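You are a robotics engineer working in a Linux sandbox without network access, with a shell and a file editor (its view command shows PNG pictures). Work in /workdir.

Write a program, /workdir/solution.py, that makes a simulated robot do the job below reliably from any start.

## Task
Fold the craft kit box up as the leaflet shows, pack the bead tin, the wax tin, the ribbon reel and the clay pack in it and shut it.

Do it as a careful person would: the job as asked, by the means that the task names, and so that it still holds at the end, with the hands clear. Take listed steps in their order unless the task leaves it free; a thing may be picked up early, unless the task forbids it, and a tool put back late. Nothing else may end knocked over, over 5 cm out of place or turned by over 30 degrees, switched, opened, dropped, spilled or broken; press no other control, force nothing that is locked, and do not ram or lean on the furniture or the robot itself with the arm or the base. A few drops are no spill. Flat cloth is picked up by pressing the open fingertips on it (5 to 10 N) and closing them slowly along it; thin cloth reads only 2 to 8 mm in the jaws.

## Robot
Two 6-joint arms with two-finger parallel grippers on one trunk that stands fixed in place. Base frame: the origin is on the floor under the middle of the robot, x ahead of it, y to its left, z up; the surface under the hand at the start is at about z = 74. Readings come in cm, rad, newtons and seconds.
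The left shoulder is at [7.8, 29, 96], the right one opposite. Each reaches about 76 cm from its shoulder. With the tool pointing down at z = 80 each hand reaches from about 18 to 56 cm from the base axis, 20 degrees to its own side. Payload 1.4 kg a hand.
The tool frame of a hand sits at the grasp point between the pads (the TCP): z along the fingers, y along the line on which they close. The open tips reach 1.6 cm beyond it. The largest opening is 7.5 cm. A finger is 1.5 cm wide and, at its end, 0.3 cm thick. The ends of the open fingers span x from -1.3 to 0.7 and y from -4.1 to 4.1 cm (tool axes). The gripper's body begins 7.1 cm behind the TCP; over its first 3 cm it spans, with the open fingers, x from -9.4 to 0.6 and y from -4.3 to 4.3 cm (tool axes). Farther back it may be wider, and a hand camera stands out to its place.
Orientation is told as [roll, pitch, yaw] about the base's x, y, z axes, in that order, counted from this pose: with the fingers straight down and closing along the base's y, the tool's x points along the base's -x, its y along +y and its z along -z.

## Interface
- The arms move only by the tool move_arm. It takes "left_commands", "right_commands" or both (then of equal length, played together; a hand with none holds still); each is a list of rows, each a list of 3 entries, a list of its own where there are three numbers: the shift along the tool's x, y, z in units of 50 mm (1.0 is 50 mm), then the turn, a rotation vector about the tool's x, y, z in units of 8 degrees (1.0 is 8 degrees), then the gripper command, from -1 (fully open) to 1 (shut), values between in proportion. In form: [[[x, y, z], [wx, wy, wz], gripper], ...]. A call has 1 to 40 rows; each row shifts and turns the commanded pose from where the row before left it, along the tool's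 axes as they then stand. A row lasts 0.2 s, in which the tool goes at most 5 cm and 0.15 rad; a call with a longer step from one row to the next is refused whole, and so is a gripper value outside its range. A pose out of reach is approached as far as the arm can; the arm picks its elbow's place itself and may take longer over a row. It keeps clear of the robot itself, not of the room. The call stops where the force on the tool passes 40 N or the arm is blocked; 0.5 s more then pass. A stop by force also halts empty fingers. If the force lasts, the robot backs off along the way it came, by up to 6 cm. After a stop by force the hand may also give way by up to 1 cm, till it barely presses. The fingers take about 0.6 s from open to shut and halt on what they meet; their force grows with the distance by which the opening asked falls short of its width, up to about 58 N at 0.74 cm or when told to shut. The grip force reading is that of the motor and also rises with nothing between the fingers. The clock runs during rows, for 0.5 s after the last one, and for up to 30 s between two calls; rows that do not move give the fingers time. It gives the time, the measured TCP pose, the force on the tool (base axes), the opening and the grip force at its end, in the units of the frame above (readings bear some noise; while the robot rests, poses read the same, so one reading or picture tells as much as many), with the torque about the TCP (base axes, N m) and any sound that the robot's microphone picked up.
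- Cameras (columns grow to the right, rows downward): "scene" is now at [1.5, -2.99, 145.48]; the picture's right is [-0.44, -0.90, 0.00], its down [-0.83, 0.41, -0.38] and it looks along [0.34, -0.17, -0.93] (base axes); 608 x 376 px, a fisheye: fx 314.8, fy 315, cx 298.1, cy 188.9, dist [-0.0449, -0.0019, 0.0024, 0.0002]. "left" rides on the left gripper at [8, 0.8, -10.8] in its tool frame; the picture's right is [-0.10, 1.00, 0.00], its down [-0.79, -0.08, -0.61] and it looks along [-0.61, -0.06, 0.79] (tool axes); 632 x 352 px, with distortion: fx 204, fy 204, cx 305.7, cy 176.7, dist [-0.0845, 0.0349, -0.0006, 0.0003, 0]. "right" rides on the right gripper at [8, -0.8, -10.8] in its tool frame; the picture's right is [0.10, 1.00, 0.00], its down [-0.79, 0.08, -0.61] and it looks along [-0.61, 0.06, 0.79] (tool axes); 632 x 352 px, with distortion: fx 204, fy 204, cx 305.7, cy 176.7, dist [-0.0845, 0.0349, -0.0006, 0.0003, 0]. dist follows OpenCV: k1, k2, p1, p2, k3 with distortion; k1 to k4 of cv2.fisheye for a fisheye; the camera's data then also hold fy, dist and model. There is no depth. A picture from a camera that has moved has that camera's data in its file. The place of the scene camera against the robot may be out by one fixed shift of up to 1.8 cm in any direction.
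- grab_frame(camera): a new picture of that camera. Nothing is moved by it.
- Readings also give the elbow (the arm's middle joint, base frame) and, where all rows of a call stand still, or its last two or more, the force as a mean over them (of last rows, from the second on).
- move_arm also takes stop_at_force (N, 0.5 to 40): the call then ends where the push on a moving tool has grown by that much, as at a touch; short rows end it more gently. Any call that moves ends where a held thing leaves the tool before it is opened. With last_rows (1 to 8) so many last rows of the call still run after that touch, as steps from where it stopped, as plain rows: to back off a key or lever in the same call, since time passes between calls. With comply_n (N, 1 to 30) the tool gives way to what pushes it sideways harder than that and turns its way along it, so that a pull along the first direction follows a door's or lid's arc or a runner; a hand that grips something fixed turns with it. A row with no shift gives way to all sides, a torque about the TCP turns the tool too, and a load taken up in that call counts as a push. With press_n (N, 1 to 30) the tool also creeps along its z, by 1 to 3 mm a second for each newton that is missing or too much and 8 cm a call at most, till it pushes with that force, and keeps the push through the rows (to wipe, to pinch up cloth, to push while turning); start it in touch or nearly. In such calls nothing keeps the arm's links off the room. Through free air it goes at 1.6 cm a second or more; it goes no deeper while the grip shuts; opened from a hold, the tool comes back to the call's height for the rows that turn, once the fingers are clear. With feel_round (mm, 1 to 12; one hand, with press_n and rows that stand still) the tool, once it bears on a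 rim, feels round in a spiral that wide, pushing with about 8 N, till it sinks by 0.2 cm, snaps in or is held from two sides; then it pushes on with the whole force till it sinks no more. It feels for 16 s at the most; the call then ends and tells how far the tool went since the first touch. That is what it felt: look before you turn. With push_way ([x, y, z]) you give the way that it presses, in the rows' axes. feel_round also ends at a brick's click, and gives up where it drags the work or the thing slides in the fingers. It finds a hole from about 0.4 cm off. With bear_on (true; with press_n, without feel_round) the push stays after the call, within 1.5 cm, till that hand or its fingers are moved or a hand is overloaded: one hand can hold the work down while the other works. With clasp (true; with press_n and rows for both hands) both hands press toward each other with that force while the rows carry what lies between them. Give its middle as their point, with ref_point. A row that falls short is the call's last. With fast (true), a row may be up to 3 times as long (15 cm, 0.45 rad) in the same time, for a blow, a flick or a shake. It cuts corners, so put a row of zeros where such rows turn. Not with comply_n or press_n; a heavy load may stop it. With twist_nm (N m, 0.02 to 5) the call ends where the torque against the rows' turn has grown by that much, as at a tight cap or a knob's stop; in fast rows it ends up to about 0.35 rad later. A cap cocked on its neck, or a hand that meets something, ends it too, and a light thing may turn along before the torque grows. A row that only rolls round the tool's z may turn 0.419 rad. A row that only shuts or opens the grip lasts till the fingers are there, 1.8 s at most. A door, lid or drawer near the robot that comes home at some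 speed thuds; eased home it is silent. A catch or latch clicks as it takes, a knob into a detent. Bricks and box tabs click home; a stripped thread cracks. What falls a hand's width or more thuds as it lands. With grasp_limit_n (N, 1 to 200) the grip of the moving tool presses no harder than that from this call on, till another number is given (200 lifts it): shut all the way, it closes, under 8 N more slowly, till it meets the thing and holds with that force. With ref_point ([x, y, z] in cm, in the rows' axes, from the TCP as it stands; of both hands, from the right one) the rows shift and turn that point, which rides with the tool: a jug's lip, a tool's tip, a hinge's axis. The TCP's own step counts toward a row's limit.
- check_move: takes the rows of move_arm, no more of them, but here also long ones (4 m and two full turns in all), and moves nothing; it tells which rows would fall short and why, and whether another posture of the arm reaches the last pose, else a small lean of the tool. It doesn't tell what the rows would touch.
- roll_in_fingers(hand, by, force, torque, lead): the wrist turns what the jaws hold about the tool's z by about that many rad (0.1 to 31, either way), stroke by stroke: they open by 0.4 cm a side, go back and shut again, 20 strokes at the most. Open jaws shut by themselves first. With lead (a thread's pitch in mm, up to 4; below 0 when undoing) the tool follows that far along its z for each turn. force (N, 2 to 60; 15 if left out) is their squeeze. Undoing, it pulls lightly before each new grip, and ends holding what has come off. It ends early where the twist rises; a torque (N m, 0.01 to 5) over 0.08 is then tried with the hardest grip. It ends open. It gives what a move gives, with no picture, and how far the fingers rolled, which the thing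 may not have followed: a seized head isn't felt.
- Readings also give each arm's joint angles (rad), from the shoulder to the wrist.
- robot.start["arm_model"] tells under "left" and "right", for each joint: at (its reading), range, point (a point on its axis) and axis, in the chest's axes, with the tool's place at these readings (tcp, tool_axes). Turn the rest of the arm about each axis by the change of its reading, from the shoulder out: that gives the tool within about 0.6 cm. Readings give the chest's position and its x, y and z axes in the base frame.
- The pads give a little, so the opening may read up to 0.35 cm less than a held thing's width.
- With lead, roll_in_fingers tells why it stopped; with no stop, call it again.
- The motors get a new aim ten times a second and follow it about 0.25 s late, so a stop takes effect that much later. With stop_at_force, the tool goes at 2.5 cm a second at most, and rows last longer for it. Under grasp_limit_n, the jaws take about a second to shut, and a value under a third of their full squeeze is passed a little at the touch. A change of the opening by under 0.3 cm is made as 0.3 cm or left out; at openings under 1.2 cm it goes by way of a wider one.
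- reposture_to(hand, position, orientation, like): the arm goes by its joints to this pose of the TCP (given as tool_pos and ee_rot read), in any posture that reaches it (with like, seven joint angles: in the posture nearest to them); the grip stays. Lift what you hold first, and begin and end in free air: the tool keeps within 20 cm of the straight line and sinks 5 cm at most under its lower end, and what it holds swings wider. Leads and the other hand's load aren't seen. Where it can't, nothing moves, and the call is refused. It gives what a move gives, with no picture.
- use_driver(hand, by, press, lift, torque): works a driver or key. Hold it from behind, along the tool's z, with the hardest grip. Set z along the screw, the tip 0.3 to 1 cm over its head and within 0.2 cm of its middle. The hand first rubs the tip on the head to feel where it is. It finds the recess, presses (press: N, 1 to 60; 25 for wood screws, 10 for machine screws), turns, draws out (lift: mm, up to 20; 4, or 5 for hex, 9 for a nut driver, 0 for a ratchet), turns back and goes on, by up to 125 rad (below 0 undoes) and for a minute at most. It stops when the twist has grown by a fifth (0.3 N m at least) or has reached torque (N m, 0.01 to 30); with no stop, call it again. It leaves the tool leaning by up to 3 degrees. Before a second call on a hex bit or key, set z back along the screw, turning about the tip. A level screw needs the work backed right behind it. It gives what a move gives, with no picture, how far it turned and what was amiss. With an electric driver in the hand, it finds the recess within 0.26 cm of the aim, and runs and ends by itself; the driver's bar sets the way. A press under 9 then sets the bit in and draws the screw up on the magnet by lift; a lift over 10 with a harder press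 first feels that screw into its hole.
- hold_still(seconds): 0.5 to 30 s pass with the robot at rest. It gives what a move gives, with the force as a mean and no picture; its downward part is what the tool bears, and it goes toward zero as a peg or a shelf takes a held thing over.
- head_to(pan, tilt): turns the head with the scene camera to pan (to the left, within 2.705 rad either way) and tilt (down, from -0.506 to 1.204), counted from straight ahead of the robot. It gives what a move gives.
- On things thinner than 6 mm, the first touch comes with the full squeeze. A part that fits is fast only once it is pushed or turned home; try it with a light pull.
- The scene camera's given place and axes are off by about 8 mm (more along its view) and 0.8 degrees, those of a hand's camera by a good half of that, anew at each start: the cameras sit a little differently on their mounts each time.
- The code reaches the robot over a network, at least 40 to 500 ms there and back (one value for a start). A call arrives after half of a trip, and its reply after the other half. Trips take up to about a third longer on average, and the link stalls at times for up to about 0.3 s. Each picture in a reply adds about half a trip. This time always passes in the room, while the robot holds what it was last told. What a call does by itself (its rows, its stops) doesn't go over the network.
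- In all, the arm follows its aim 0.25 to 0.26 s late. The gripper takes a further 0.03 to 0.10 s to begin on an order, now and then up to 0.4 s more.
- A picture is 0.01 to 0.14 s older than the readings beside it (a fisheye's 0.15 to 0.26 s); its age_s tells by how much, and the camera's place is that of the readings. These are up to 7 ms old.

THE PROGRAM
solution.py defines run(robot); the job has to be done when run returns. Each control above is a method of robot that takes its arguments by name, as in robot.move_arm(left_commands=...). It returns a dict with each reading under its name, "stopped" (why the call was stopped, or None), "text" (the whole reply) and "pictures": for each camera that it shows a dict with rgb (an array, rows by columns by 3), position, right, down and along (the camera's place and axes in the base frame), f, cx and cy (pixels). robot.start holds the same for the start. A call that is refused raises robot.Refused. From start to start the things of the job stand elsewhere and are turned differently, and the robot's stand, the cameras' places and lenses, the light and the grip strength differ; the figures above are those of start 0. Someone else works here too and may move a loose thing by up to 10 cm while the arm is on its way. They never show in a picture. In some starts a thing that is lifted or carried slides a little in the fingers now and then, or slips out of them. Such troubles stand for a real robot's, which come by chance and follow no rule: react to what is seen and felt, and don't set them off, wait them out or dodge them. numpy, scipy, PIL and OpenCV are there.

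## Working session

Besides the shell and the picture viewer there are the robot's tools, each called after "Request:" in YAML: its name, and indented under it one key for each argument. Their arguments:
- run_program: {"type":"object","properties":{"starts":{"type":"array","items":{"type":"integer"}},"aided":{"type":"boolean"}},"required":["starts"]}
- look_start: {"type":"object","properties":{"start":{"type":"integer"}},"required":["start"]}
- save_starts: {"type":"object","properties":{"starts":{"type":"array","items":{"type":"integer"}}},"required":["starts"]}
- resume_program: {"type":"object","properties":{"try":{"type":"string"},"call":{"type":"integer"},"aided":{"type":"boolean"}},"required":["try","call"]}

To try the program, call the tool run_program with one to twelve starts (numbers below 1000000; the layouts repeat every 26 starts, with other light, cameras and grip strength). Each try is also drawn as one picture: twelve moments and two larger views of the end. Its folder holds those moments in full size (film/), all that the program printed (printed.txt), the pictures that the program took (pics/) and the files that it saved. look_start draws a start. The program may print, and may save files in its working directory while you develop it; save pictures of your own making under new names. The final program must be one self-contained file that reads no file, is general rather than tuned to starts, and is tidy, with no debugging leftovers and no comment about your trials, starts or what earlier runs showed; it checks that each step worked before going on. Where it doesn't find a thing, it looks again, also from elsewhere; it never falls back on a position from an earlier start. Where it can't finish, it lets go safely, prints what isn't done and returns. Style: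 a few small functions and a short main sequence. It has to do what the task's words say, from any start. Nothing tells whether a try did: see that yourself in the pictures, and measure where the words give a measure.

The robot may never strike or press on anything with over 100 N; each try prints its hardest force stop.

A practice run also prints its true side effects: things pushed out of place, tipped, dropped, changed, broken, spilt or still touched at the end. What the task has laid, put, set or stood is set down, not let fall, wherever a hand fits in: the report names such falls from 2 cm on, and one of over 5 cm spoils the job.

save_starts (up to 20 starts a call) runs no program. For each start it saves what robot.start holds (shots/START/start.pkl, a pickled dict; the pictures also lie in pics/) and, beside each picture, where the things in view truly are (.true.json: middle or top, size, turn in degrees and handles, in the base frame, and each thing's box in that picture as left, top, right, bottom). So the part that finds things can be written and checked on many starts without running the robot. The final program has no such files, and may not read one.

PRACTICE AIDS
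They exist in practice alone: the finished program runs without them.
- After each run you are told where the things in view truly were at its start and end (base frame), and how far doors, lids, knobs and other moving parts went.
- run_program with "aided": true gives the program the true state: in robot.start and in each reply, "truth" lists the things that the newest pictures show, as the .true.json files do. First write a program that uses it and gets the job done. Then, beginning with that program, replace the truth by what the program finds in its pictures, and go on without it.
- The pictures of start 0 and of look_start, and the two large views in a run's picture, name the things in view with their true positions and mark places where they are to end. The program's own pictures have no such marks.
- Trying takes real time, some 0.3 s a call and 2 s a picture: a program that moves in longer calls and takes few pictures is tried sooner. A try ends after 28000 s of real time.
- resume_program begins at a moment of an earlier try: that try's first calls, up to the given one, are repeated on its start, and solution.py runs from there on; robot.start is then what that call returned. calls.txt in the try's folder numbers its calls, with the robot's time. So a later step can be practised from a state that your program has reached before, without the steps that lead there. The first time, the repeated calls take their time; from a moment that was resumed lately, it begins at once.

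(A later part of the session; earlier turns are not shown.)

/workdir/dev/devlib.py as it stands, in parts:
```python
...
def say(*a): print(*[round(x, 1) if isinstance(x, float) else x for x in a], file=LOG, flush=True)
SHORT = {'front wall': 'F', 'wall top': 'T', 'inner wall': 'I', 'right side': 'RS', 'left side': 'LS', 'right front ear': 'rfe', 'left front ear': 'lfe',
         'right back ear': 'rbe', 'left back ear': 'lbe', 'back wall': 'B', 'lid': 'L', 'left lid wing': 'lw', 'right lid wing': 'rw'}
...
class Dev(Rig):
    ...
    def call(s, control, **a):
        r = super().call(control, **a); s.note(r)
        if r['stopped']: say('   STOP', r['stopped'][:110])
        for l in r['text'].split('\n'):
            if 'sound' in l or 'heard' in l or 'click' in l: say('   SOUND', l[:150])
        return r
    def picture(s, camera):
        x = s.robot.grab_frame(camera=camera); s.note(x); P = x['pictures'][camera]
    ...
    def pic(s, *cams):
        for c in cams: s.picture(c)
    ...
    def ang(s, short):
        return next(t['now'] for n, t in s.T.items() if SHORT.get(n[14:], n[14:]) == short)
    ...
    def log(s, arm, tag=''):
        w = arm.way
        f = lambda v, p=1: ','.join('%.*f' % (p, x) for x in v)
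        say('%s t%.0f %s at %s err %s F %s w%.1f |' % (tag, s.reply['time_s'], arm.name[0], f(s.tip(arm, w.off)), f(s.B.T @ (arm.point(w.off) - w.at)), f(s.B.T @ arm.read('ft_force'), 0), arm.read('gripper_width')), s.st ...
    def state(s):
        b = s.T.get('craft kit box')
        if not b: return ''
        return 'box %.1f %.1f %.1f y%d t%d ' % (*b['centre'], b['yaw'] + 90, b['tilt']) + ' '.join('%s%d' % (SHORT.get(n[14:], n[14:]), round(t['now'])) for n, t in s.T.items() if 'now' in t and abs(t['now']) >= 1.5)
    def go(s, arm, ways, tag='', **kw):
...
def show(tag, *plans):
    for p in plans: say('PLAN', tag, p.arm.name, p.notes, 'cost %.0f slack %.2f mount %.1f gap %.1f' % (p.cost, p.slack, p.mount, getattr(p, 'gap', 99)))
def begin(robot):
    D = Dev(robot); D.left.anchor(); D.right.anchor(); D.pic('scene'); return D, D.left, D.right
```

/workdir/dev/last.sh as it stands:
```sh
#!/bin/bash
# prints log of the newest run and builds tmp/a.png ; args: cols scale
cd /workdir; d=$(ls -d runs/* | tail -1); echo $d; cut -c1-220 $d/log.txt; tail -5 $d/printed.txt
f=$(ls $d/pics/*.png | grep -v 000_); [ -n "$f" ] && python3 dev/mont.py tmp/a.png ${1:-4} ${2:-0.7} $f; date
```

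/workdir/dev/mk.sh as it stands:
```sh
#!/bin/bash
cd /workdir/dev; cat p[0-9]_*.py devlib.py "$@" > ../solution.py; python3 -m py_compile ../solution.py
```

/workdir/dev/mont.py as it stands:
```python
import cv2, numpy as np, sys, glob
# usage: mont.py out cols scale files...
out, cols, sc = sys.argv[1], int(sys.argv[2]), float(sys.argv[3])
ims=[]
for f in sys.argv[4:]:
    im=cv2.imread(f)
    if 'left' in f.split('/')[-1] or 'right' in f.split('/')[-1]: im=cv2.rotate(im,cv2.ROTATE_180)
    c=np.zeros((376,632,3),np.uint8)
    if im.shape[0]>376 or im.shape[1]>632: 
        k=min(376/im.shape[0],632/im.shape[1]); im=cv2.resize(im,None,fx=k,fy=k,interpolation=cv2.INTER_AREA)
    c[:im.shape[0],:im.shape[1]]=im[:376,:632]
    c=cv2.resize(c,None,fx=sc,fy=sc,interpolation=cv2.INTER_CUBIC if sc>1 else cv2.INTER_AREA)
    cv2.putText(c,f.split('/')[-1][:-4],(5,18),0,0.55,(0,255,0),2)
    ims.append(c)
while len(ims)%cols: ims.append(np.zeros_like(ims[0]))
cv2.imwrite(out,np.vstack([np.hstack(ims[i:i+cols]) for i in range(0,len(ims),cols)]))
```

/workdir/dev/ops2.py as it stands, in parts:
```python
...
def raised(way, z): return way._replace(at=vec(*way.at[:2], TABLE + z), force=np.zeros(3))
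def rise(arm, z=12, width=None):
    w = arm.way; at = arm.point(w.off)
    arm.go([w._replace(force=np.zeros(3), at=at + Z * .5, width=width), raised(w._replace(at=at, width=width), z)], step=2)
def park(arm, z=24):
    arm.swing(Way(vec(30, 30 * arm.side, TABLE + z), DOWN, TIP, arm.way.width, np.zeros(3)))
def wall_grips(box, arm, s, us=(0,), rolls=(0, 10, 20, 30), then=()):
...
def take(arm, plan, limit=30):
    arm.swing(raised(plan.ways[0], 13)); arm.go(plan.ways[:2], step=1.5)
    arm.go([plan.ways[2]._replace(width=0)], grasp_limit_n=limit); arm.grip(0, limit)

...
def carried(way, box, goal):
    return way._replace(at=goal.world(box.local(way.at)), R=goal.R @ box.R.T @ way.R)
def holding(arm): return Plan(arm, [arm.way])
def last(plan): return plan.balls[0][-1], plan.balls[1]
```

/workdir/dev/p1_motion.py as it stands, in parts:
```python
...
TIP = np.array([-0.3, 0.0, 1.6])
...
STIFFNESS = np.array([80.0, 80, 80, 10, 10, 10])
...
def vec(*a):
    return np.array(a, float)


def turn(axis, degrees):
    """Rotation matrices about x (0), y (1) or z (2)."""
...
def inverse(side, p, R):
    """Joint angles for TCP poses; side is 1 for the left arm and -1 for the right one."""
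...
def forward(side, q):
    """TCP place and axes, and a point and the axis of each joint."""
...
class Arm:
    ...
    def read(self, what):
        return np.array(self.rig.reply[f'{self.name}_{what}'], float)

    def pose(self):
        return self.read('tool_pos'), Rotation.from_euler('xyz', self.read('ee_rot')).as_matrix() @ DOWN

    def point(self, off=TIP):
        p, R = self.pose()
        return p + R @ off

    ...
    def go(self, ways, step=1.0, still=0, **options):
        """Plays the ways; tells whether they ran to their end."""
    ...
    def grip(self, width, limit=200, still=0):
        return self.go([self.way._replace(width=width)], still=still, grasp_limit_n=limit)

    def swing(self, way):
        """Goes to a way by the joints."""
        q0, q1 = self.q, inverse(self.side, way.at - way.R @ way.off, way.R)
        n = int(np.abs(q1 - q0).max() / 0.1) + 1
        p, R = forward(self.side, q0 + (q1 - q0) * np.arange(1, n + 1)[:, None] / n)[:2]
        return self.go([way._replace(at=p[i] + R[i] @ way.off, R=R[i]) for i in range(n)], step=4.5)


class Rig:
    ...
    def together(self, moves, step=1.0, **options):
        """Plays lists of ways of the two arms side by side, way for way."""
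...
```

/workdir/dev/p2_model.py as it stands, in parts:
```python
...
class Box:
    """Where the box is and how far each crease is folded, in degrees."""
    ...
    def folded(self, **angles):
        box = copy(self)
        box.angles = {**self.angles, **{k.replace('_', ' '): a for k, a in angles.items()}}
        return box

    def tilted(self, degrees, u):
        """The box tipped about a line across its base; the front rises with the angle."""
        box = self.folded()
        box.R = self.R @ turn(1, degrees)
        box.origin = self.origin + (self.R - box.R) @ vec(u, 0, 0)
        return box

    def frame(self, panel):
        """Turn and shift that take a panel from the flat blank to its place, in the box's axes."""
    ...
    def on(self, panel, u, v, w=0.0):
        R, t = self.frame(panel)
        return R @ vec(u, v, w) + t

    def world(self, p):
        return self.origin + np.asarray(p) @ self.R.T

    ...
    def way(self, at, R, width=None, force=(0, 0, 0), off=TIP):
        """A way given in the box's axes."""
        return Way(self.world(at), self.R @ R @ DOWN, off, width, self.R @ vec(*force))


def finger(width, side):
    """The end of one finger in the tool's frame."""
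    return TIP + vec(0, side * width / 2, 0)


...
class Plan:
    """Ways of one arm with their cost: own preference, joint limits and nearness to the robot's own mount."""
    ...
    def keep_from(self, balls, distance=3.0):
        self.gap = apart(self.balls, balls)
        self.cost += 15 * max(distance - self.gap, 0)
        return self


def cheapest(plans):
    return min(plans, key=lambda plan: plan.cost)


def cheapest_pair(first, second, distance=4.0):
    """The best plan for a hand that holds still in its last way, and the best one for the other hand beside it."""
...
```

View /workdir/tmp/a.png

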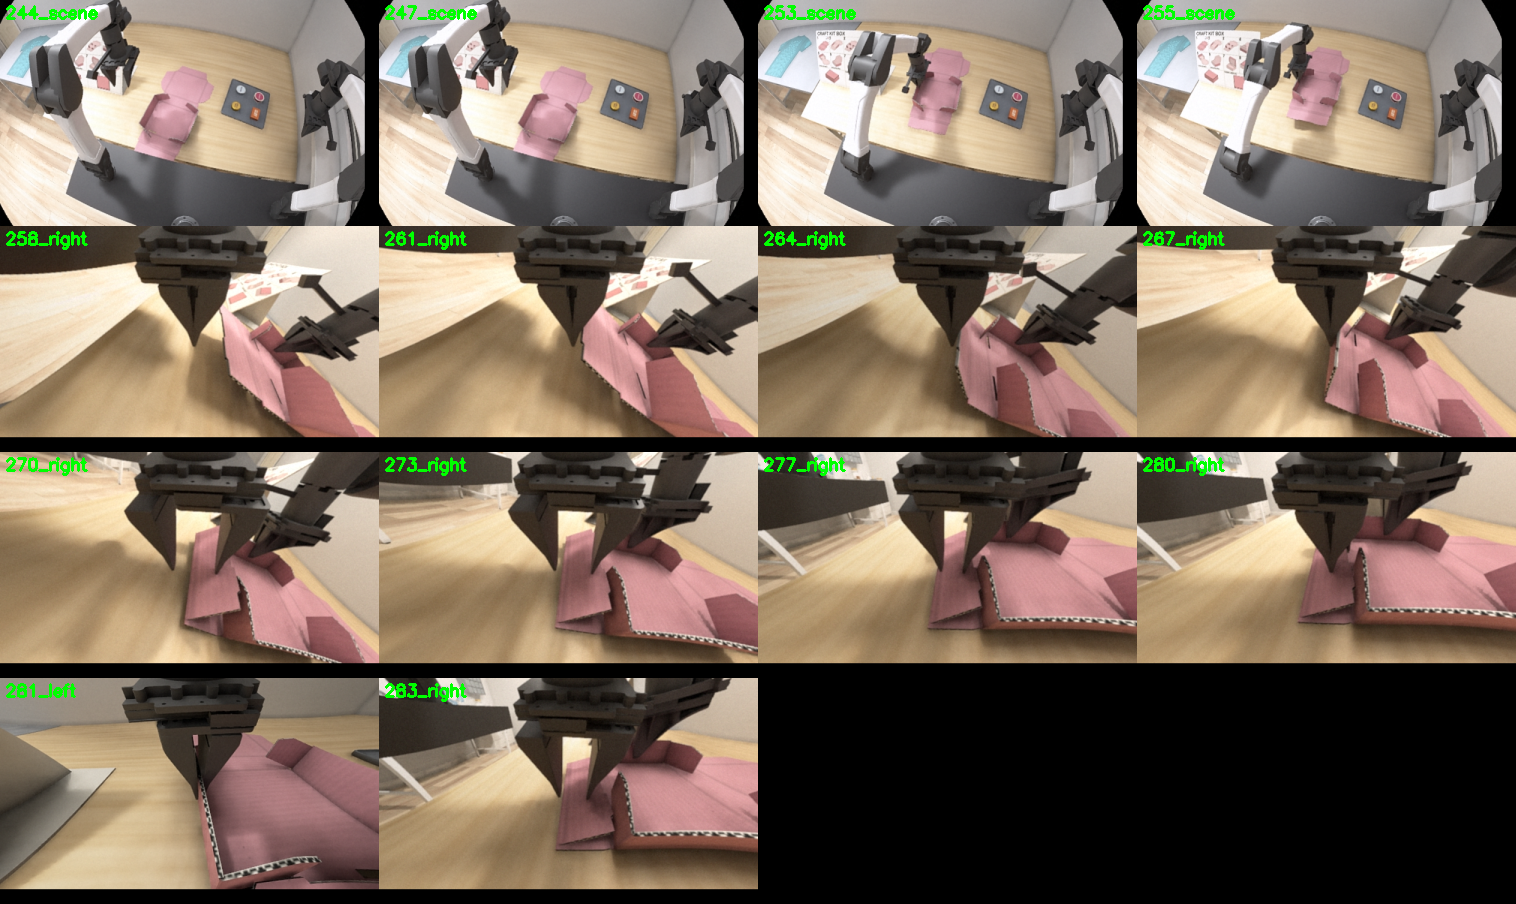

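```bash
cd /workdir
cat > dev/ops3.py <<'E'
def roll_overs(box, arm, tilt=18):
    for flip in (1, -1):
      for v in (0, -3, 3):
        for slant in range(-30, 41, 10):
          for lean in (30, 20):
            O = lambda l: turn(1, -l) @ turn(0, slant) @ turn(2, 90 * flip)
            face = vec(-1, -flip * 1.2, -1.9)
            up = box.tilted(tilt, 7.65)
            ways = [up.way(vec(-20.5, v, 6), O(lean + tilt), 0, off=face), up.way(vec(-20.5, v, .3), O(lean + tilt), 0, off=face)]
            boxes = [up, up]
            def push(b, a, top, inner, r, w, R, off, N, S=0):
                c = b.folded(front=a, top=top, inner=inner)
                boxes.append(b); ways.append(b.way(c.on('inner', -r, v, -.15), R, w, c.frame('inner')[0] @ vec(S, 0, N), off))
            for t, a, S in ((1, -3, 1), (1, 12, 1.2), (1, 28, 1), (.8, 44, .5), (.5, 58, 0)):
                push(box.tilted(tilt * t, 7.65), a, 5, 4, 17.7, 0, O(lean + tilt * t), face, 1.5, S)
            for a, top, inner, r, l, w, N in ((75, 8, 5, 14.8, lean, 0, 2), (92, 12, 8, 15.4, lean, 0, 3), (93, 40, 8, 15.8, lean, 3, 4), (93, 65, 8, 16, lean, 4.6, 4), (93, 88, 8, 16.1, lean * .8, 4.6, 4),
                                           (92, 92, 28, 16.1, lean / 2, 4, 4), (92, 92, 50, 16.1, 5, 3.2, 4), (91, 92, 72, 16.1, 0, 2.2, 1), (90, 90, 86, 16.1, 0, 1.4, 0)):
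                push(box, a, top, inner, r, w, O(l), finger(w, -flip), N)
            plan = Plan(arm, ways, abs(v) + (30 - lean) * .5 + abs(slant - 15 * flip) * .2, flip=flip, v=v, slant=slant, lean=lean)
            plan.boxes = boxes
            yield plan
def settle(arm):
    p, R = arm.pose()
    arm.way = arm.way._replace(at=p + R @ arm.way.off, R=R); arm.q = inverse(arm.side, p, R)
def with_wall(way, box, s, degrees):
    """The holder's way after it has turned its wall up by so many degrees."""
    spin, pivot = box.R @ turn(0, s * degrees) @ box.R.T, box.world(vec(0, s * 8.65, .15))
    return way._replace(at=pivot + spin @ (way.at - pivot), R=spin @ way.R)
E
cat > dev/e20.py <<'E'
def run(robot):
    D, L, R = begin(robot)
    box, goal = D.box, Box(46, 16, 0, D.box.angles)
    hold, w = cheapest_pair(wall_grips(box, L, 1, us=(2, 3), rolls=(20,), then=[goal.tilted(18, 7.65), goal]), roll_overs(goal, R)); show('front', hold, w)
    take(L, hold, 200); settle(L); D.log(L, 'held')
    D.go(L, [carried(L.way, D.box, goal)], 'moved'); D.pic('scene')
    box = D.box; grip = L.way
    w = cheapest(p.keep_from(last(holding(L))) for p in roll_overs(box, R)); show('front', w)
    hs = [carried(with_wall(grip, box, 1, np.interp(k, [2, 6, 8], [-5, -5, 20])), box, b) for k, b in enumerate(w.boxes)]
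    D.go(L, hs[:1], 'tilt'); D.pic('scene')
    R.swing(raised(w.ways[0], 16)); D.go(R, w.ways[:2], 'down')
    for k in range(2, len(w.ways)):
        D.together({L: [hs[k]], R: [w.ways[k]]}); D.log(R, 'k%d' % k)
        if k in (3, 6, 8, 10, 11, 12, 13): D.pic('right')
    R.grip(0, 25); D.log(R, 'squeezed'); D.pic('right', 'left')
    R.grip(3); D.log(R, 'open'); D.pic('right')
E
dev/mk.sh ops2.py ops3.py e20.py; sed -i 's/^f=.*/f=$(ls $d\/pics\/*.png | grep -v 000_ | tail -n +${3:-1}); [ -n "$f" ] \&\& python3 dev\/mont.py tmp\/a.png ${1:-4} ${2:-0.7} $f; date/' dev/last.sh
```

```text
(no output)
```

Request:
resume_program:
  try: "runs/022_start0"
  call: 201
  aided: true

```text
start 0: the program ran to its end; ended at 450 s after 39 calls; force stops 0; side effects: kit box left side is still touched; kit box inner is still touched; picture: runs/025_start0/film.png
truly, at the start (base frame, cm): craft kit box middle [37.7, 16.8, 74.1], turned -98.0 degrees; bead tin middle [58.1, -12.1, 75.3], turned 171.0 degrees; craft kit box inside top [37.9, 16.8, 74.3], turned -98.0 degrees; wax tin middle [48.6, -10.6, 75.3], turned 171.0 degrees; ribbon reel middle [56.5, -21.6, 75.3], turned 171.0 degrees; clay pack middle [47.0, -20.1, 75.3], turned 171.0 degrees; craft kit box front wall middle [27.7, 18.3, 74.1], turned to -0.0 degrees (shut 90.0, open 0.0); craft kit box wall top middle [25.0, 18.6, 74.1], turned to -0.0 degrees (shut 90.0, open 0.0); craft kit box right front ear middle [26.0, 7.3, 74.1], turned to -0.0 degrees (shut 90.0, open 0.0); craft kit box inner wall middle [22.3, 19.0, 74.1], turned to -0.0 degrees (shut 90.0, open 0.0); craft kit box right side middle [36.2, 5.9, 74.1], turned to 0.0 degrees (shut 90.0, open 0.0); supplies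 tray middle [52.6, -16.1, 74.5], turned 171.0 degrees; craft kit box left front ear middle [29.1, 29.2, 74.1], turned to -0.0 degrees (shut 90.0, open 0.0); craft kit box left side middle [39.3, 27.8, 74.1], turned to 0.0 degrees (shut 90.0, open 0.0); craft kit box back wall middle [47.7, 15.4, 74.1], turned to -0.0 degrees (shut 90.0, open 0.0); craft kit box right back ear middle [46.1, 4.5, 74.1], turned to 0.0 degrees (shut 90.0, open 0.0)
truly, at the end (base frame, cm): craft kit box middle [48.4, 16.2, 74.6], turned -87.0 degrees; bead tin middle [58.1, -12.1, 75.3], turned 171.0 degrees; ribbon reel middle [56.5, -21.6, 75.3], turned 171.0 degrees; clay pack middle [47.0, -20.1, 75.3], turned 171.0 degrees; craft kit box left side middle [47.9, 24.8, 77.1], turned to 88.4 degrees (shut 90.0, open 0.0); craft kit box front wall middle [40.7, 15.8, 76.7], turned to 90.6 degrees (shut 90.0, open 0.0); craft kit box wall top middle [40.7, 15.7, 79.4], turned to 9.9 degrees (shut 90.0, open 0.0); craft kit box right front ear middle [41.4, 9.1, 77.4], turned to 92.7 degrees (shut 90.0, open 0.0); craft kit box inner wall middle [41.3, 15.7, 82.0], turned to 7.0 degrees (shut 90.0, open 0.0); craft kit box left back ear middle [56.3, 22.8, 77.6], turned to 67.2 degrees (shut 90.0, open 0.0); craft kit box left front ear middle [40.7, 21.6, 76.8], turned to 90.1 degrees (shut 90.0, open 0.0); craft kit box back wall middle [58.5, 16.7, 75.1], turned to -1.5 degrees (shut 90.0, open 0.0); craft kit box right side middle [48.8, 6.7, 76.8], turned to 71.8 degrees (shut 90.0, open 0.0); craft kit box right back ear middle [56.6, 9.6, 78.1], turned to 75.1 degrees (shut 90.0, open 0.0); craft kit box left lid wing middle [67.8, 27.2, 75.4], turned to 1.4 degrees (shut 90.0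, open 0.0); craft kit box lid middle [68.0, 17.1, 75.3], turned to -0.6 degrees (shut 90.0, open 0.0)
truly, parts that move: craft kit box front wall turns from 90 (shut) to 0 (open) degrees: -0 at the start, -0 to 90.6 on the way, 90.6 at the end; craft kit box wall top turns from 90 (shut) to 0 (open) degrees: -0 at the start, -0 to 11.4 on the way, 9.9 at the end; craft kit box right front ear turns from 90 (shut) to 0 (open) degrees: -0 at the start, -0 to 93.2 on the way, 92.7 at the end; craft kit box inner wall turns from 90 (shut) to 0 (open) degrees: -0 at the start, -0 to 9.3 on the way, 7 at the end; craft kit box right side turns from 90 (shut) to 0 (open) degrees: 0 at the start, 0 to 71.8 on the way, 71.8 at the end; craft kit box left front ear turns from 90 (shut) to 0 (open) degrees: -0 at the start, -0 to 90.1 on the way, 90.1 at the end; craft kit box left side turns from 90 (shut) to 0 (open) degrees: 0 at the start, 0 to 88.4 on the way, 88.4 at the end; craft kit box back wall turns from 90 (shut) to 0 (open) degrees: -0 at the start, -1.5 to 9.7 on the way, -1.5 at the end
```

```bash
cd /workdir; dev/last.sh 4 0.6 3
```

```text
runs/025_start0
PLAN front left {'flip': 0, 'roll': 20, 'slant': 10, 'u': 2} cost 5 slack 0.31 mount 7.8 gap 99.0
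PLAN front right {'flip': 1, 'v': 0, 'slant': 20, 'lean': 20} cost 18 slack 0.23 mount 1.7 gap 4.4
held t412 l at 1.8,9.2,1.7 err 0.0,0.0,0.0 F -0,0,2 w0.2 | box 35.4 16.0 74.2 y-5 t0 lfe64 LS68 lbe67 rfe80 rbe75 RS72
moved t415 l at 1.8,9.1,1.8 err 0.2,-0.1,0.1 F -2,0,1 w0.2 | box 46.2 16.0 74.3 y0 t1 lfe64 LS68 lbe67 rfe80 rbe75 RS72
PLAN front right {'flip': 1, 'v': 0, 'slant': 20, 'lean': 20} cost 16 slack 0.22 mount 1.8 gap 4.8
tilt t418 l at 1.8,9.5,3.4 err 1.2,0.2,0.1 F -2,-1,2 w0.2 | box 47.9 16.0 76.6 y-1 t15 lfe64 LS64 lbe67 rfe80 B9 rbe75 RS72
down t425 r at -20.2,-0.6,8.7 err -0.1,-0.2,-0.3 F -0,0,-1 w0.0 | box 47.2 16.0 76.9 y-1 t16 lfe64 LS64 lbe67 rfe80 B9 rbe75 RS72
k2 t426 r at -17.2,-0.0,8.7 err 0.4,0.3,0.6 F -3,-2,0 w0.0 | box 47.4 16.0 76.8 y-1 t16 lfe64 LS64 lbe67 rfe80 B9 rbe75 RS72
k3 t428 r at -16.8,0.2,10.0 err -0.1,0.1,-0.4 F -3,0,-0 w0.0 | box 47.6 15.9 76.9 y0 t16 lfe64 LS64 lbe67 F5 T2 rfe80 I2 B8 rbe75 RS72
k4 t429 r at -15.7,-0.0,11.9 err -0.4,-0.1,-0.6 F -4,0,-2 w0.0 | box 48.0 15.9 77.0 y0 t15 lfe64 LS64 lbe67 F13 T7 rfe80 I6 B8 rbe75 RS72
k5 t431 r at -13.9,0.3,13.0 err -0.3,-0.2,0.2 F -3,-3,1 w0.0 | box 47.9 15.8 76.4 y1 t13 lfe64 LS65 lbe67 F30 T10 rfe80 I8 B10 rbe75 RS72
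k6 t432 r at -12.3,-0.1,12.2 err -0.2,-0.2,0.2 F -3,-3,1 w0.0 | box 47.5 15.9 75.2 y0 t7 lfe65 LS63 lbe67 F47 T10 rfe80 I8 B6 rbe75 RS72
k7 t434 r at -9.8,0.6,7.4 err 0.1,0.0,0.3 F -3,-1,0 w0.0 | box 46.9 15.8 74.2 y2 t0 lfe84 LS75 lbe67 F72 T6 rfe83 I5 rbe75 RS72
k8 t435 r at -7.9,0.3,7.7 err 0.2,-0.1,-0.0 F -3,-1,2 w0.0 | box 47.6 15.7 74.5 y1 t2 lfe90 LS87 lbe67 F90 T5 rfe91 I4 rbe75 RS72
k9 t437 r at -8.1,0.4,7.3 err -0.6,-0.2,0.0 F -5,-1,4 w3.0 | box 48.6 15.8 74.6 y3 t4 lfe90 LS88 lbe67 F91 T8 rfe92 I5 rbe75 RS72
k10 t438 r at -8.4,0.2,6.1 err -1.4,-0.2,0.1 F -5,-1,9 w4.5 | box 49.1 15.9 74.7 y3 t4 lfe90 LS88 lbe67 F91 T3 rfe91 I2 rbe75 RS72
k11 t440 r at -8.6,-0.7,2.1 err -2.4,-1.0,-2.5 F -3,-2,1 w4.5 | box 48.6 16.0 74.7 y3 t3 lfe90 LS88 lbe67 F90 T8 rfe92 I6 B-2 rbe75 RS72
k12 t442 r at -9.9,-0.5,1.4 err -3.4,-0.8,-2.1 F -3,-1,1 w3.9 | box 48.4 16.1 74.6 y3 t3 lfe90 LS88 lbe67 F90 T5 rfe91 I4 B-2 rbe75 RS72
k13 t444 r at -10.5,-0.3,1.1 err -3.6,-0.5,-1.5 F -3,-3,2 w3.2 | box 48.1 16.1 74.6 y3 t3 lfe90 LS88 lbe67 F90 T5 rfe91 I4 B-2 rbe75 RS72
k14 t445 r at -10.7,-0.1,1.3 err -2.6,-0.3,-0.8 F -4,-2,-0 w2.2 | box 48.2 16.2 74.6 y3 t3 lfe90 LS88 lbe67 F91 T10 rfe93 I8 B-2 rbe75 RS72
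k15 t446 r at -10.9,0.0,1.4 err -2.2,-0.2,-0.6 F -1,1,0 w1.4 | box 48.2 16.2 74.6 y3 t3 lfe90 LS88 lbe67 F91 T11 rfe93 I9 B-2 rbe75 RS72
squeezed t447 r at -10.8,0.1,1.4 err -2.1,-0.2,-0.6 F -1,2,1 w0.0 | box 48.2 16.2 74.6 y3 t3 lfe90 LS88 lbe67 F91 T11 rfe93 I9 B-2 rbe75 RS72
open t449 r at -11.0,0.1,1.4 err -2.1,-0.2,-0.6 F -1,3,1 w3.0 | box 48.4 16.2 74.6 y3 t3 lfe90 LS88 lbe67 F91 T10 rfe93 I7 B-2 rbe75 RS72
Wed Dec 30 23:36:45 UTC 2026
```

View /workdir/tmp/a.png

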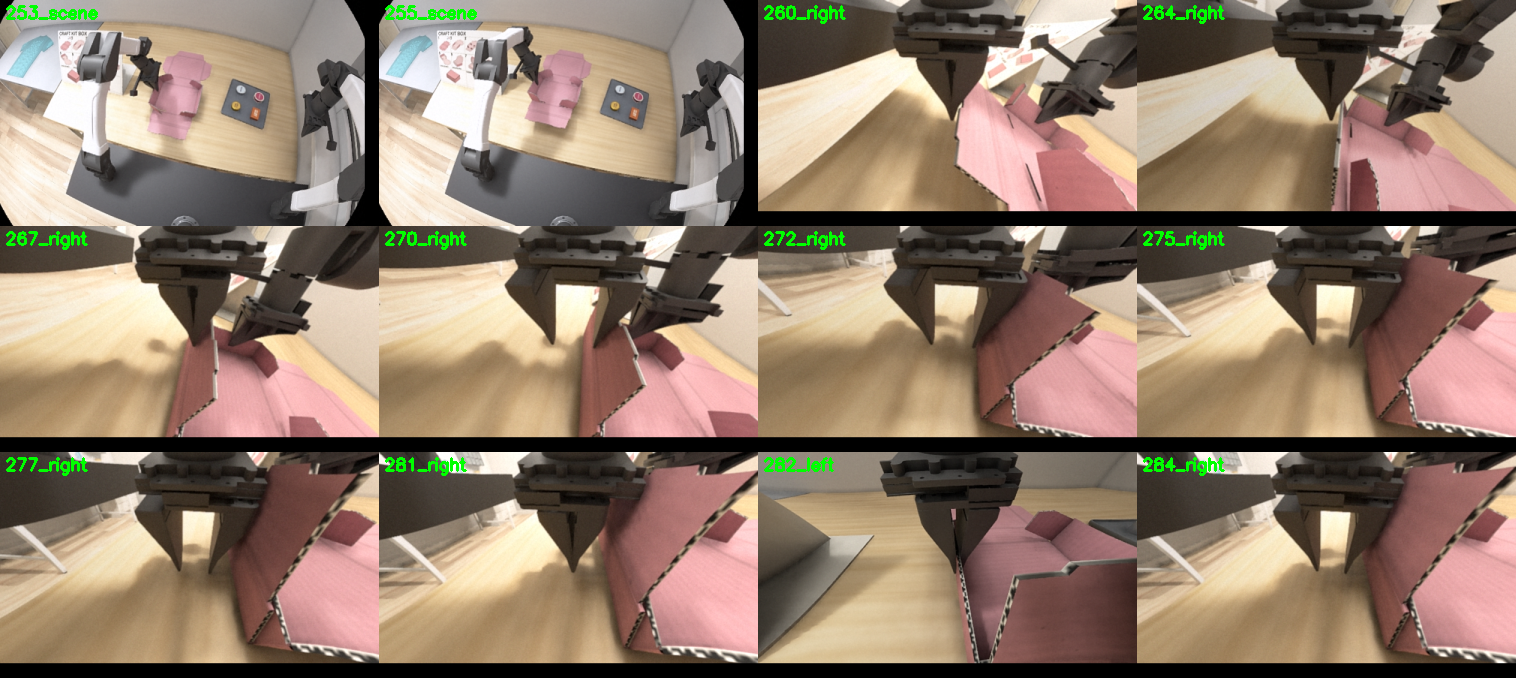

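```bash
cd /workdir; python3 - <<'E'
p='/workdir/dev/ops3.py'; s=open(p).read()
s=s.replace("face = vec(-1, -flip * 1.2, -1.9)","face = vec(-.6, -flip * .8, -.5)")
a=s.index("            for a, top, inner, r, l, w, N in"); b=s.index("                push(box, a, top, inner, r, w, O(l)")
s=s[:a]+"""            for a, top, inner, r, l, w, N in ((75, 8, 5, 16.2, lean, 0, 2), (91, 10, 8, 16.4, lean, 0, 3), (91, 30, 8, 16.4, lean, 0, 4), (91, 50, 8, 16.4, lean, 3, 4), (91, 70, 8, 16.4, lean, 4.8, 4), (91, 88, 8, 16.4, lean * .8, 4.8, 4),
                                           (91, 92, 28, 16.4, lean / 2, 4.2, 5), (91, 92, 50, 16.3, 5, 3.4, 5), (91, 92, 72, 16.1, 0, 2.2, 1), (90, 90, 86, 16.1, 0, 1.4, 0)):
"""+s[b:]
s+='''
def compliance(arm):
    w = arm.way; _, _, points, axes = forward(arm.side, arm.q)
    J = np.cross(axes, (w.at - points) / 100)
    return 100 * J.T @ (J / STIFFNESS[:, None])
def insist(arm, most=12, within=.45, tries=3):
    """Pushes harder till the tool is at its place; gives the extra force."""
    first = arm.way.force
    for _ in range(tries):
        miss = arm.way.at - arm.point(arm.way.off)
        if np.linalg.norm(miss) < within: break
        force = arm.way.force + np.linalg.solve(compliance(arm) + .1 * np.eye(3), miss)
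        arm.go([arm.way._replace(force=force * min(1, most / np.linalg.norm(force)))])
    return arm.way.force - first
'''
open(p,'w').write(s)
p='/workdir/dev/e20.py'; s=open(p).read()
s=s.replace("""        D.together({L: [hs[k]], R: [w.ways[k]]}); D.log(R, 'k%d' % k)
        if k in (3, 6, 8, 10, 11, 12, 13): D.pic('right')""","""        D.together({L: [hs[k]._replace(force=-18 * Z * (k >= 8))], R: [w.ways[k]._replace(force=w.ways[k].force + extra * .7)]})
        if 8 <= k <= 14: extra = extra * .7 + insist(R)
        else: extra = extra * 0
        D.log(R, 'k%d %s' % (k, D.B.T @ R.way.force))
        if k in (9, 10, 11, 12, 13, 14): D.pic('right')""").replace("    for k in range(2,","    extra = np.zeros(3)\n    for k in range(2,")
open(p,'w').write(s)
E
dev/mk.sh ops2.py ops3.py e20.py
```

```text
(no output)
```

Request:
resume_program:
  try: "runs/022_start0"
  call: 201
  aided: true

```text
start 0: the program ran to its end; ended at 467 s after 55 calls; force stops 0; side effects: kit box left side is still touched; picture: runs/026_start0/film.png
truly, at the start (base frame, cm): craft kit box middle [37.7, 16.8, 74.1], turned -98.0 degrees; bead tin middle [58.1, -12.1, 75.3], turned 171.0 degrees; craft kit box inside top [37.9, 16.8, 74.3], turned -98.0 degrees; wax tin middle [48.6, -10.6, 75.3], turned 171.0 degrees; ribbon reel middle [56.5, -21.6, 75.3], turned 171.0 degrees; clay pack middle [47.0, -20.1, 75.3], turned 171.0 degrees; craft kit box front wall middle [27.7, 18.3, 74.1], turned to -0.0 degrees (shut 90.0, open 0.0); craft kit box wall top middle [25.0, 18.6, 74.1], turned to -0.0 degrees (shut 90.0, open 0.0); craft kit box right front ear middle [26.0, 7.3, 74.1], turned to -0.0 degrees (shut 90.0, open 0.0); craft kit box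 inner wall middle [22.3, 19.0, 74.1], turned to -0.0 degrees (shut 90.0, open 0.0); craft kit box right side middle [36.2, 5.9, 74.1], turned to 0.0 degrees (shut 90.0, open 0.0); supplies tray middle [52.6, -16.1, 74.5], turned 171.0 degrees; craft kit box left front ear middle [29.1, 29.2, 74.1], turned to -0.0 degrees (shut 90.0, open 0.0); craft kit box left side middle [39.3, 27.8, 74.1], turned to 0.0 degrees (shut 90.0, open 0.0); craft kit box back wall middle [47.7, 15.4, 74.1], turned to -0.0 degrees (shut 90.0, open 0.0); craft kit box right back ear middle [46.1, 4.5, 74.1], turned to 0.0 degrees (shut 90.0, open 0.0)
truly, at the end (base frame, cm): craft kit box middle [46.8, 15.8, 74.1], turned -89.0 degrees; bead tin middle [58.1, -12.1, 75.3], turned 171.0 degrees; craft kit box inside top [47.0, 15.8, 74.3], turned -89.0 degrees; ribbon reel middle [56.5, -21.6, 75.3], turned 171.0 degrees; clay pack middle [47.0, -20.1, 75.3], turned 171.0 degrees; craft kit box left side middle [46.7, 24.5, 76.6], turned to 89.0 degrees (shut 90.0, open 0.0); craft kit box front wall middle [39.1, 15.7, 76.6], turned to 89.7 degrees (shut 90.0, open 0.0); craft kit box inner wall middle [39.8, 15.8, 76.8], turned to 104.8 degrees (shut 90.0, open 0.0); craft kit box wall top middle [39.5, 15.7, 79.1], turned to 74.0 degrees (shut 90.0, open 0.0); craft kit box right front ear middle [39.5, 10.0, 76.6], turned to 89.6 degrees (shut 90.0, open 0.0); craft kit box left front ear middle [39.4, 21.5, 76.6], turned to 89.6 degrees (shut 90.0, open 0.0); craft kit box left back ear middle [55.1, 22.2, 76.6], turned to 67.1 degrees (shut 90.0, open 0.0); craft kit box right side middle [46.9, 7.1, 76.6], turned to 88.5 degrees (shut 90.0, open 0.0); craft kit box back wall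 middle [56.9, 16.0, 74.2], turned to 0.0 degrees (shut 90.0, open 0.0); craft kit box right back ear middle [54.9, 9.8, 76.6], turned to 75.1 degrees (shut 90.0, open 0.0); craft kit box left lid wing middle [66.6, 26.1, 74.2], turned to 1.4 degrees (shut 90.0, open 0.0)
truly, parts that move: craft kit box front wall turns from 90 (shut) to 0 (open) degrees: -0 at the start, -0 to 90.6 on the way, 89.7 at the end; craft kit box wall top turns from 90 (shut) to 0 (open) degrees: -0 at the start, -0 to 91.8 on the way, 74 at the end; craft kit box right front ear turns from 90 (shut) to 0 (open) degrees: -0 at the start, -0 to 110.8 on the way, 89.6 at the end; craft kit box inner wall turns from 90 (shut) to 0 (open) degrees: -0 at the start, -0 to 108.4 on the way, 104.8 at the end; craft kit box right side turns from 90 (shut) to 0 (open) degrees: 0 at the start, 0 to 91.7 on the way, 88.5 at the end; craft kit box left front ear turns from 90 (shut) to 0 (open) degrees: -0 at the start, -0 to 90.2 on the way, 89.6 at the end; craft kit box left side turns from 90 (shut) to 0 (open) degrees: 0 at the start, 0 to 89.2 on the way, 89 at the end; craft kit box back wall turns from 90 (shut) to 0 (open) degrees: -0 at the start, -0.5 to 9.9 on the way, 0 at the end
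```

```bash
cd /workdir; dev/last.sh 3 0.7 5 | tail -n +8
```

```text
down t424 r at -20.4,-0.6,8.7 err -0.1,-0.3,-0.3 F -0,0,1 w0.0 | box 47.3 15.9 76.9 y-1 t16 lfe64 LS64 lbe67 rfe80 B9 rbe75 RS72
k2 [1.5 0.  1. ] t426 r at -17.2,0.2,8.8 err 0.6,0.4,0.7 F -2,-2,0 w0.0 | box 47.5 15.9 76.8 y-1 t16 lfe64 LS64 lbe67 rfe80 B9 rbe75 RS72
k3 [1.9 0.  0.4] t427 r at -16.6,0.1,10.2 err 0.1,0.2,-0.2 F -1,1,-1 w0.0 | box 47.6 15.8 76.9 y-1 t16 lfe64 LS64 lbe67 F6 T3 rfe80 I2 B9 rbe75 RS72
k4 [1.8 0.  0. ] t428 r at -15.7,0.2,11.8 err -0.5,-0.1,-0.8 F -2,1,-1 w0.0 | box 48.0 15.7 76.9 y0 t16 lfe64 LS64 lbe67 F12 T7 rfe80 I6 B9 rbe75 RS72
k5 [ 1.6 -0.   0.1] t430 r at -13.9,0.6,12.9 err -0.4,-0.1,0.1 F -3,-3,-1 w0.0 | box 47.8 15.6 76.5 y1 t13 lfe64 LS66 lbe67 F29 T10 rfe80 I8 B10 rbe75 RS72 lw3
k6 [1.5 0.  0.4] t431 r at -12.4,0.0,12.1 err -0.2,-0.3,0.1 F -2,-3,2 w0.0 | box 47.5 15.7 75.2 y0 t7 lfe64 LS63 lbe67 F46 T9 rfe80 I8 B6 rbe75 RS72 lw3
k7 [ 2.  -0.1  0.1] t432 r at -10.0,0.6,8.9 err 0.2,0.0,0.4 F -4,-1,1 w0.0 | box 47.0 15.8 74.2 y2 t0 lfe84 LS75 lbe67 F71 T8 rfe82 I7 rbe75 RS72 lw3
k8 [ 2.8 -0.1 -1. ] t434 r at -7.2,0.6,9.0 err 0.2,0.1,0.3 F -4,-1,-0 w0.0 | box 47.0 15.8 74.2 y2 t0 lfe90 LS88 lbe67 F90 T7 rfe92 I6 rbe75 RS72 lw3
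k9 [ 4.4  0.4 -4.7] t437 r at -6.2,0.6,8.5 err 0.1,0.1,0.4 F -5,-2,5 w0.0 | box 47.1 15.8 74.1 y2 t0 lfe90 LS88 lbe67 F91 T20 rfe96 I12 rbe75 RS72 lw3
k10 [-0.6 -1.4 -2. ] t442 r at -4.9,0.6,7.0 err 0.4,0.2,-0.2 F 1,2,7 w3.0 | box 47.1 15.8 74.1 y2 t0 lfe90 LS88 lbe67 F90 T59 rfe109 I11 rbe75 RS78 lw3
k11 [-1.5 -1.7 -3.8] t446 r at -4.6,0.6,6.2 err 0.1,0.3,0.3 F -0,1,6 w4.9 | box 47.1 15.8 74.1 y2 t0 lfe90 LS88 lbe67 F90 T71 rfe111 I12 rbe75 RS84 lw3
k12 [-1.4 -0.5 -6.6] t450 r at -4.5,0.5,5.1 err 0.1,0.2,0.4 F 1,-1,7 w4.9 | box 47.1 15.8 74.1 y2 t0 lfe90 LS89 lbe67 F90 T87 rfe110 I13 rbe75 RS92 lw3
k13 [ -0.7   1.3 -11.9] t455 r at -4.5,0.8,4.8 err 0.4,0.4,1.5 F -1,-2,18 w4.2 | box 47.0 15.8 74.1 y2 t0 lfe90 LS89 lbe67 F90 T87 rfe108 I15 rbe75 RS92 lw3
k14 [ -1.3   2.  -11.8] t460 r at -5.0,0.8,4.3 err 0.8,0.4,1.8 F -1,-4,15 w3.5 | box 47.0 15.8 74.1 y2 t0 lfe90 LS89 lbe67 F90 T75 rfe102 I41 rbe75 RS92 lw3
k15 [ 0.9  1.4 -6.4] t462 r at -5.6,0.2,0.9 err 1.0,-0.1,-1.2 F -1,-2,2 w2.4 | box 46.8 15.8 74.1 y1 t0 lfe90 LS89 lbe67 F89 T92 rfe90 I69 rbe75 RS89 lw3
k16 [0. 0. 0.] t463 r at -6.4,0.2,1.1 err 0.9,-0.1,-0.9 F 3,1,-0 w1.6 | box 46.8 15.8 74.2 y1 t0 lfe90 LS89 lbe67 F89 T73 rfe90 I98 rbe75 RS88 lw3
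squeezed t464 r at -6.7,0.3,1.1 err 0.6,-0.1,-0.9 F 1,1,-2 w0.9 | box 46.8 15.8 74.2 y1 t0 lfe90 LS89 lbe67 F90 T72 rfe90 I108 rbe75 RS88 lw3
open t466 r at -7.2,0.2,1.2 err 0.1,-0.1,-0.9 F -0,-0,0 w3.0 | box 46.8 15.8 74.1 y1 t0 lfe90 LS89 lbe67 F90 T74 rfe90 I105 rbe75 RS88 lw3
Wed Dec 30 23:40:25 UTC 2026
```

View /workdir/tmp/a.png

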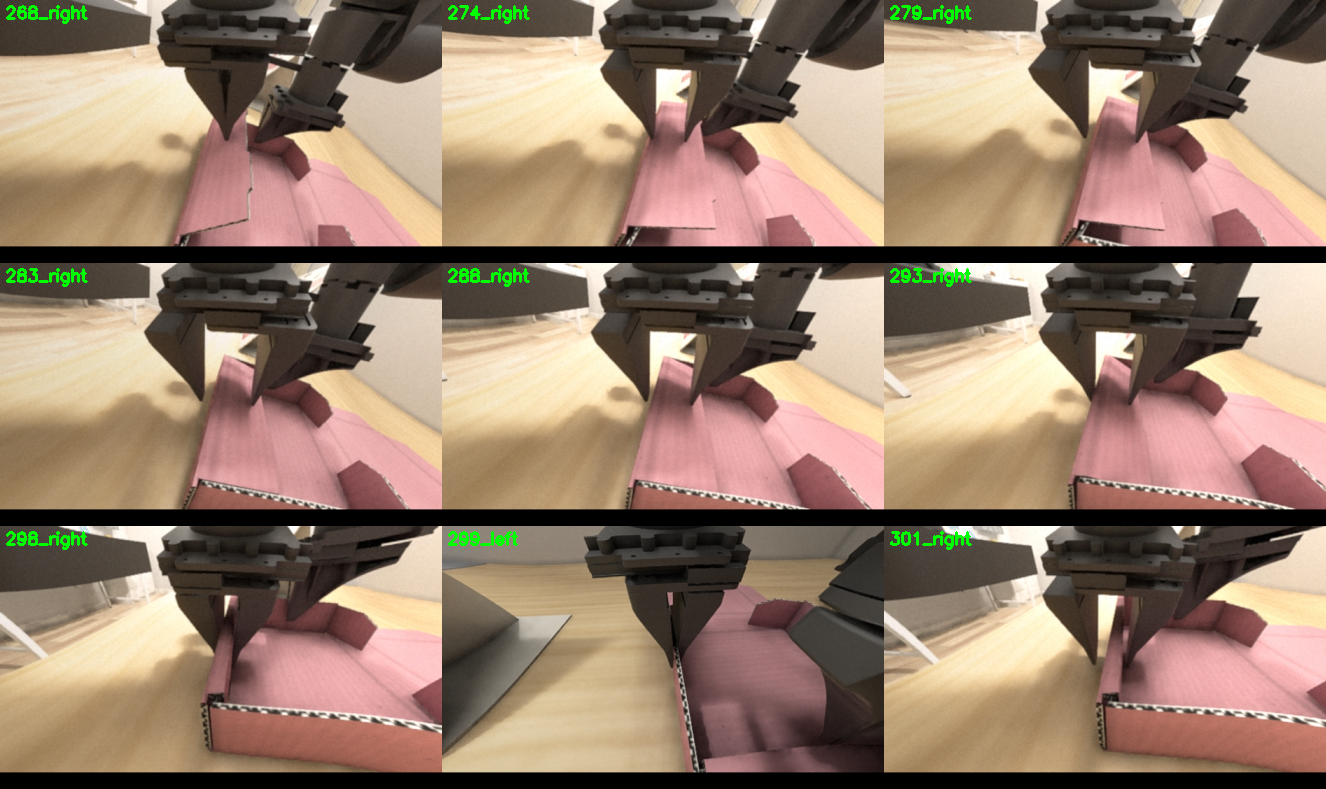

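```bash
cd /workdir
tail -1 runs/026_start0/calls.txt; grep -n -i "sound\|click" runs/026_start0/*.txt | head -3
python3 - <<'E'
p='/workdir/dev/devlib.py'; s=open(p).read()
s=s.replace("""        for l in r['text'].split('\\n'):
            if 'sound' in l or 'heard' in l or 'click' in l: say('   SOUND', l[:150])
""","""        known = getattr(s, 'known', None) or set(r)
        s.known = known
        for k in r:
            if k not in known or 'sound' in k: say('   NEW', k, str(r[k])[:150])
        for l in r['text'].lower().split('\\n'):
            if any(x in l for x in ('sound', 'heard', 'click', 'thud', 'micro')): say('   SOUND', l[:150])
""")
s=s.replace("        return 'box %.1f %.1f %.1f y%d t%d ' % (*b['centre'], b['yaw'] + 90, b['tilt']) + ' '.join('%s%d' % (SHORT.get(n[14:], n[14:]), round(t['now'])) for n, t in s.T.items() if 'now' in t and abs(t['now']) >= 1.5)",
"""        now = {SHORT.get(n[14:], n[14:]): round(t['now']) for n, t in s.T.items() if 'now' in t}; old = getattr(s, 'old', {}); s.old = dict(old)
        new = {k: v for k, v in now.items() if abs(v - old.get(k, 0)) >= 2}; s.old.update(new)
        return 'box %.1f %.1f %.1f y%d t%d ' % (*b['centre'], b['yaw'] + 90, b['tilt']) + ' '.join('%s%d' % kv for kv in new.items())""")
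open(p,'w').write(s)
E
cat > dev/ops4.py <<'E'
FLAPS = {'left side': ((0, 8.65), 90, 4.8), 'right side': ((0, -8.65), -90, 4.8), 'left wing': ((21, 8.2), 90, 3.9), 'right wing': ((21, -8.2), -90, 3.9), 'tuck': ((26.85, 0), 0, 3.95)}
def flap_plans(box, arm, name, top=35):
    (u, v), heading, length = FLAPS[name]
    F = turn(2, heading)
    for shift in (0, -2, 2):
      for flip in (1, -1):
        for slant in range(-10, 31, 10):
            def way(x, z, tilt, w, N=0, flip=flip, slant=slant, shift=shift, pin=True):
                R = F @ turn(1, -tilt) @ turn(2, 90 * flip) @ turn(1, -slant)
                return box.way(vec(u, v, z) + F @ vec(x, shift, 0), R, w, -N * Z, finger(w, flip) if pin else TIP)
            d = 6.7 - length
            yield Plan(arm, [way(-d, 7, -2, 7.5), way(-d, .3, -2, 7.5, 27), way(-d, .3, top, 6, 27), way(-4.5, .3, top, 2, 27)], abs(shift) + abs(slant - 5) * .3, way=way, flip=flip, slant=slant, shift=shift, length=length)
def width(arm): return float(arm.read('gripper_width'))
def cycle(D, arm, plan, key, d, top, S, N=27, full=True, step=.5):
    way = plan.notes['way']; flip = plan.notes['flip']; length = plan.notes['length']
    o = ['%s d%.1f' % (key, d)]
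    def note(tag):
        w = width(arm); p = arm.point(finger(w, flip)); a, b = way(0, 0, 0, 0).at, way(1, 0, 0, 0).at
        y = arm.pose()[1][:, 1] * -flip
        o.append('| %s t%.0f a%.0f w%.2f g%.0f x%.1f' % (tag, np.degrees(np.arcsin(y[2])), D.ang(key) if key else -1, w, arm.read('grip_force'), (p - a) @ (b - a)))
        return float((p - a) @ (b - a))
    arm.swing(way(-d, 7, -3, 7.5))
    arm.go([way(-d, 1.3, -3, 7.5), way(3.75 - d, .15, -2, 7.5, N, pin=False)], step=1.3, grasp_limit_n=200)
    arm.go([way(3.75 - d, .15, -2, min(6, d + length - 1.3), N, pin=False)], step=9, still=3, grasp_limit_n=S); x = note('sq'); w = width(arm)
    def pinned(t, ask, w): return way(x, .3, t, w, N)._replace(width=ask)
    arm.go([pinned(15, max(w - 1.5, 0), w - .2)], step=step); note('up')
    if full:
        w = width(arm); arm.go([pinned(top, max(w - 3, 0), w - 1)], step=step); note('top')
        w = width(arm); arm.go([pinned(top, 0, 1.5)], step=.6, still=3); note('shut')
    t = top if full else 15
    arm.go([way(x, .3, t, width(arm), N / 2)._replace(width=7.5)], step=9, grasp_limit_n=200)
    arm.go([way(x, 1, t, 7.5), way(-d, 7, 0, 7.5)], step=2)
    say(*o, 't%.0f' % D.reply['time_s'], D.state())
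E
cat > dev/e21.py <<'E'
def run(robot):
    D, L, R = begin(robot)
    L.way = L.way._replace(width=0)
    rise(R, 14); park(R)
    D.go(L, [carried(L.way, D.box, Box(31, 14, 8))], 'moved'); L.grip(5); rise(L, 14); park(L); D.pic('scene')
    say([n for n in D.T])
    for name, key in (('left wing', 'lw'), ('right wing', 'rw')):
        for k in range(4):
            p = cheapest(flap_plans(D.box, L, name)); th = D.ang(key)
            if k == 0: say({a: b for a, b in p.notes.items() if a != 'way'}, p.cost, p.slack)
            if th > 88: break
            cycle(D, L, p, key, min(4.6, 6.7 - 3.9 * np.cos(np.radians(th))), 35 if th < 50 else 25, 18 if th < 5 else 14, full=th >= 4 or key == 'rw')
        D.pic('left')
    park(L); D.pic('scene')
E
dev/mk.sh ops2.py ops3.py ops4.py e21.py
```

```text
256 466.3 s grab_frame
```

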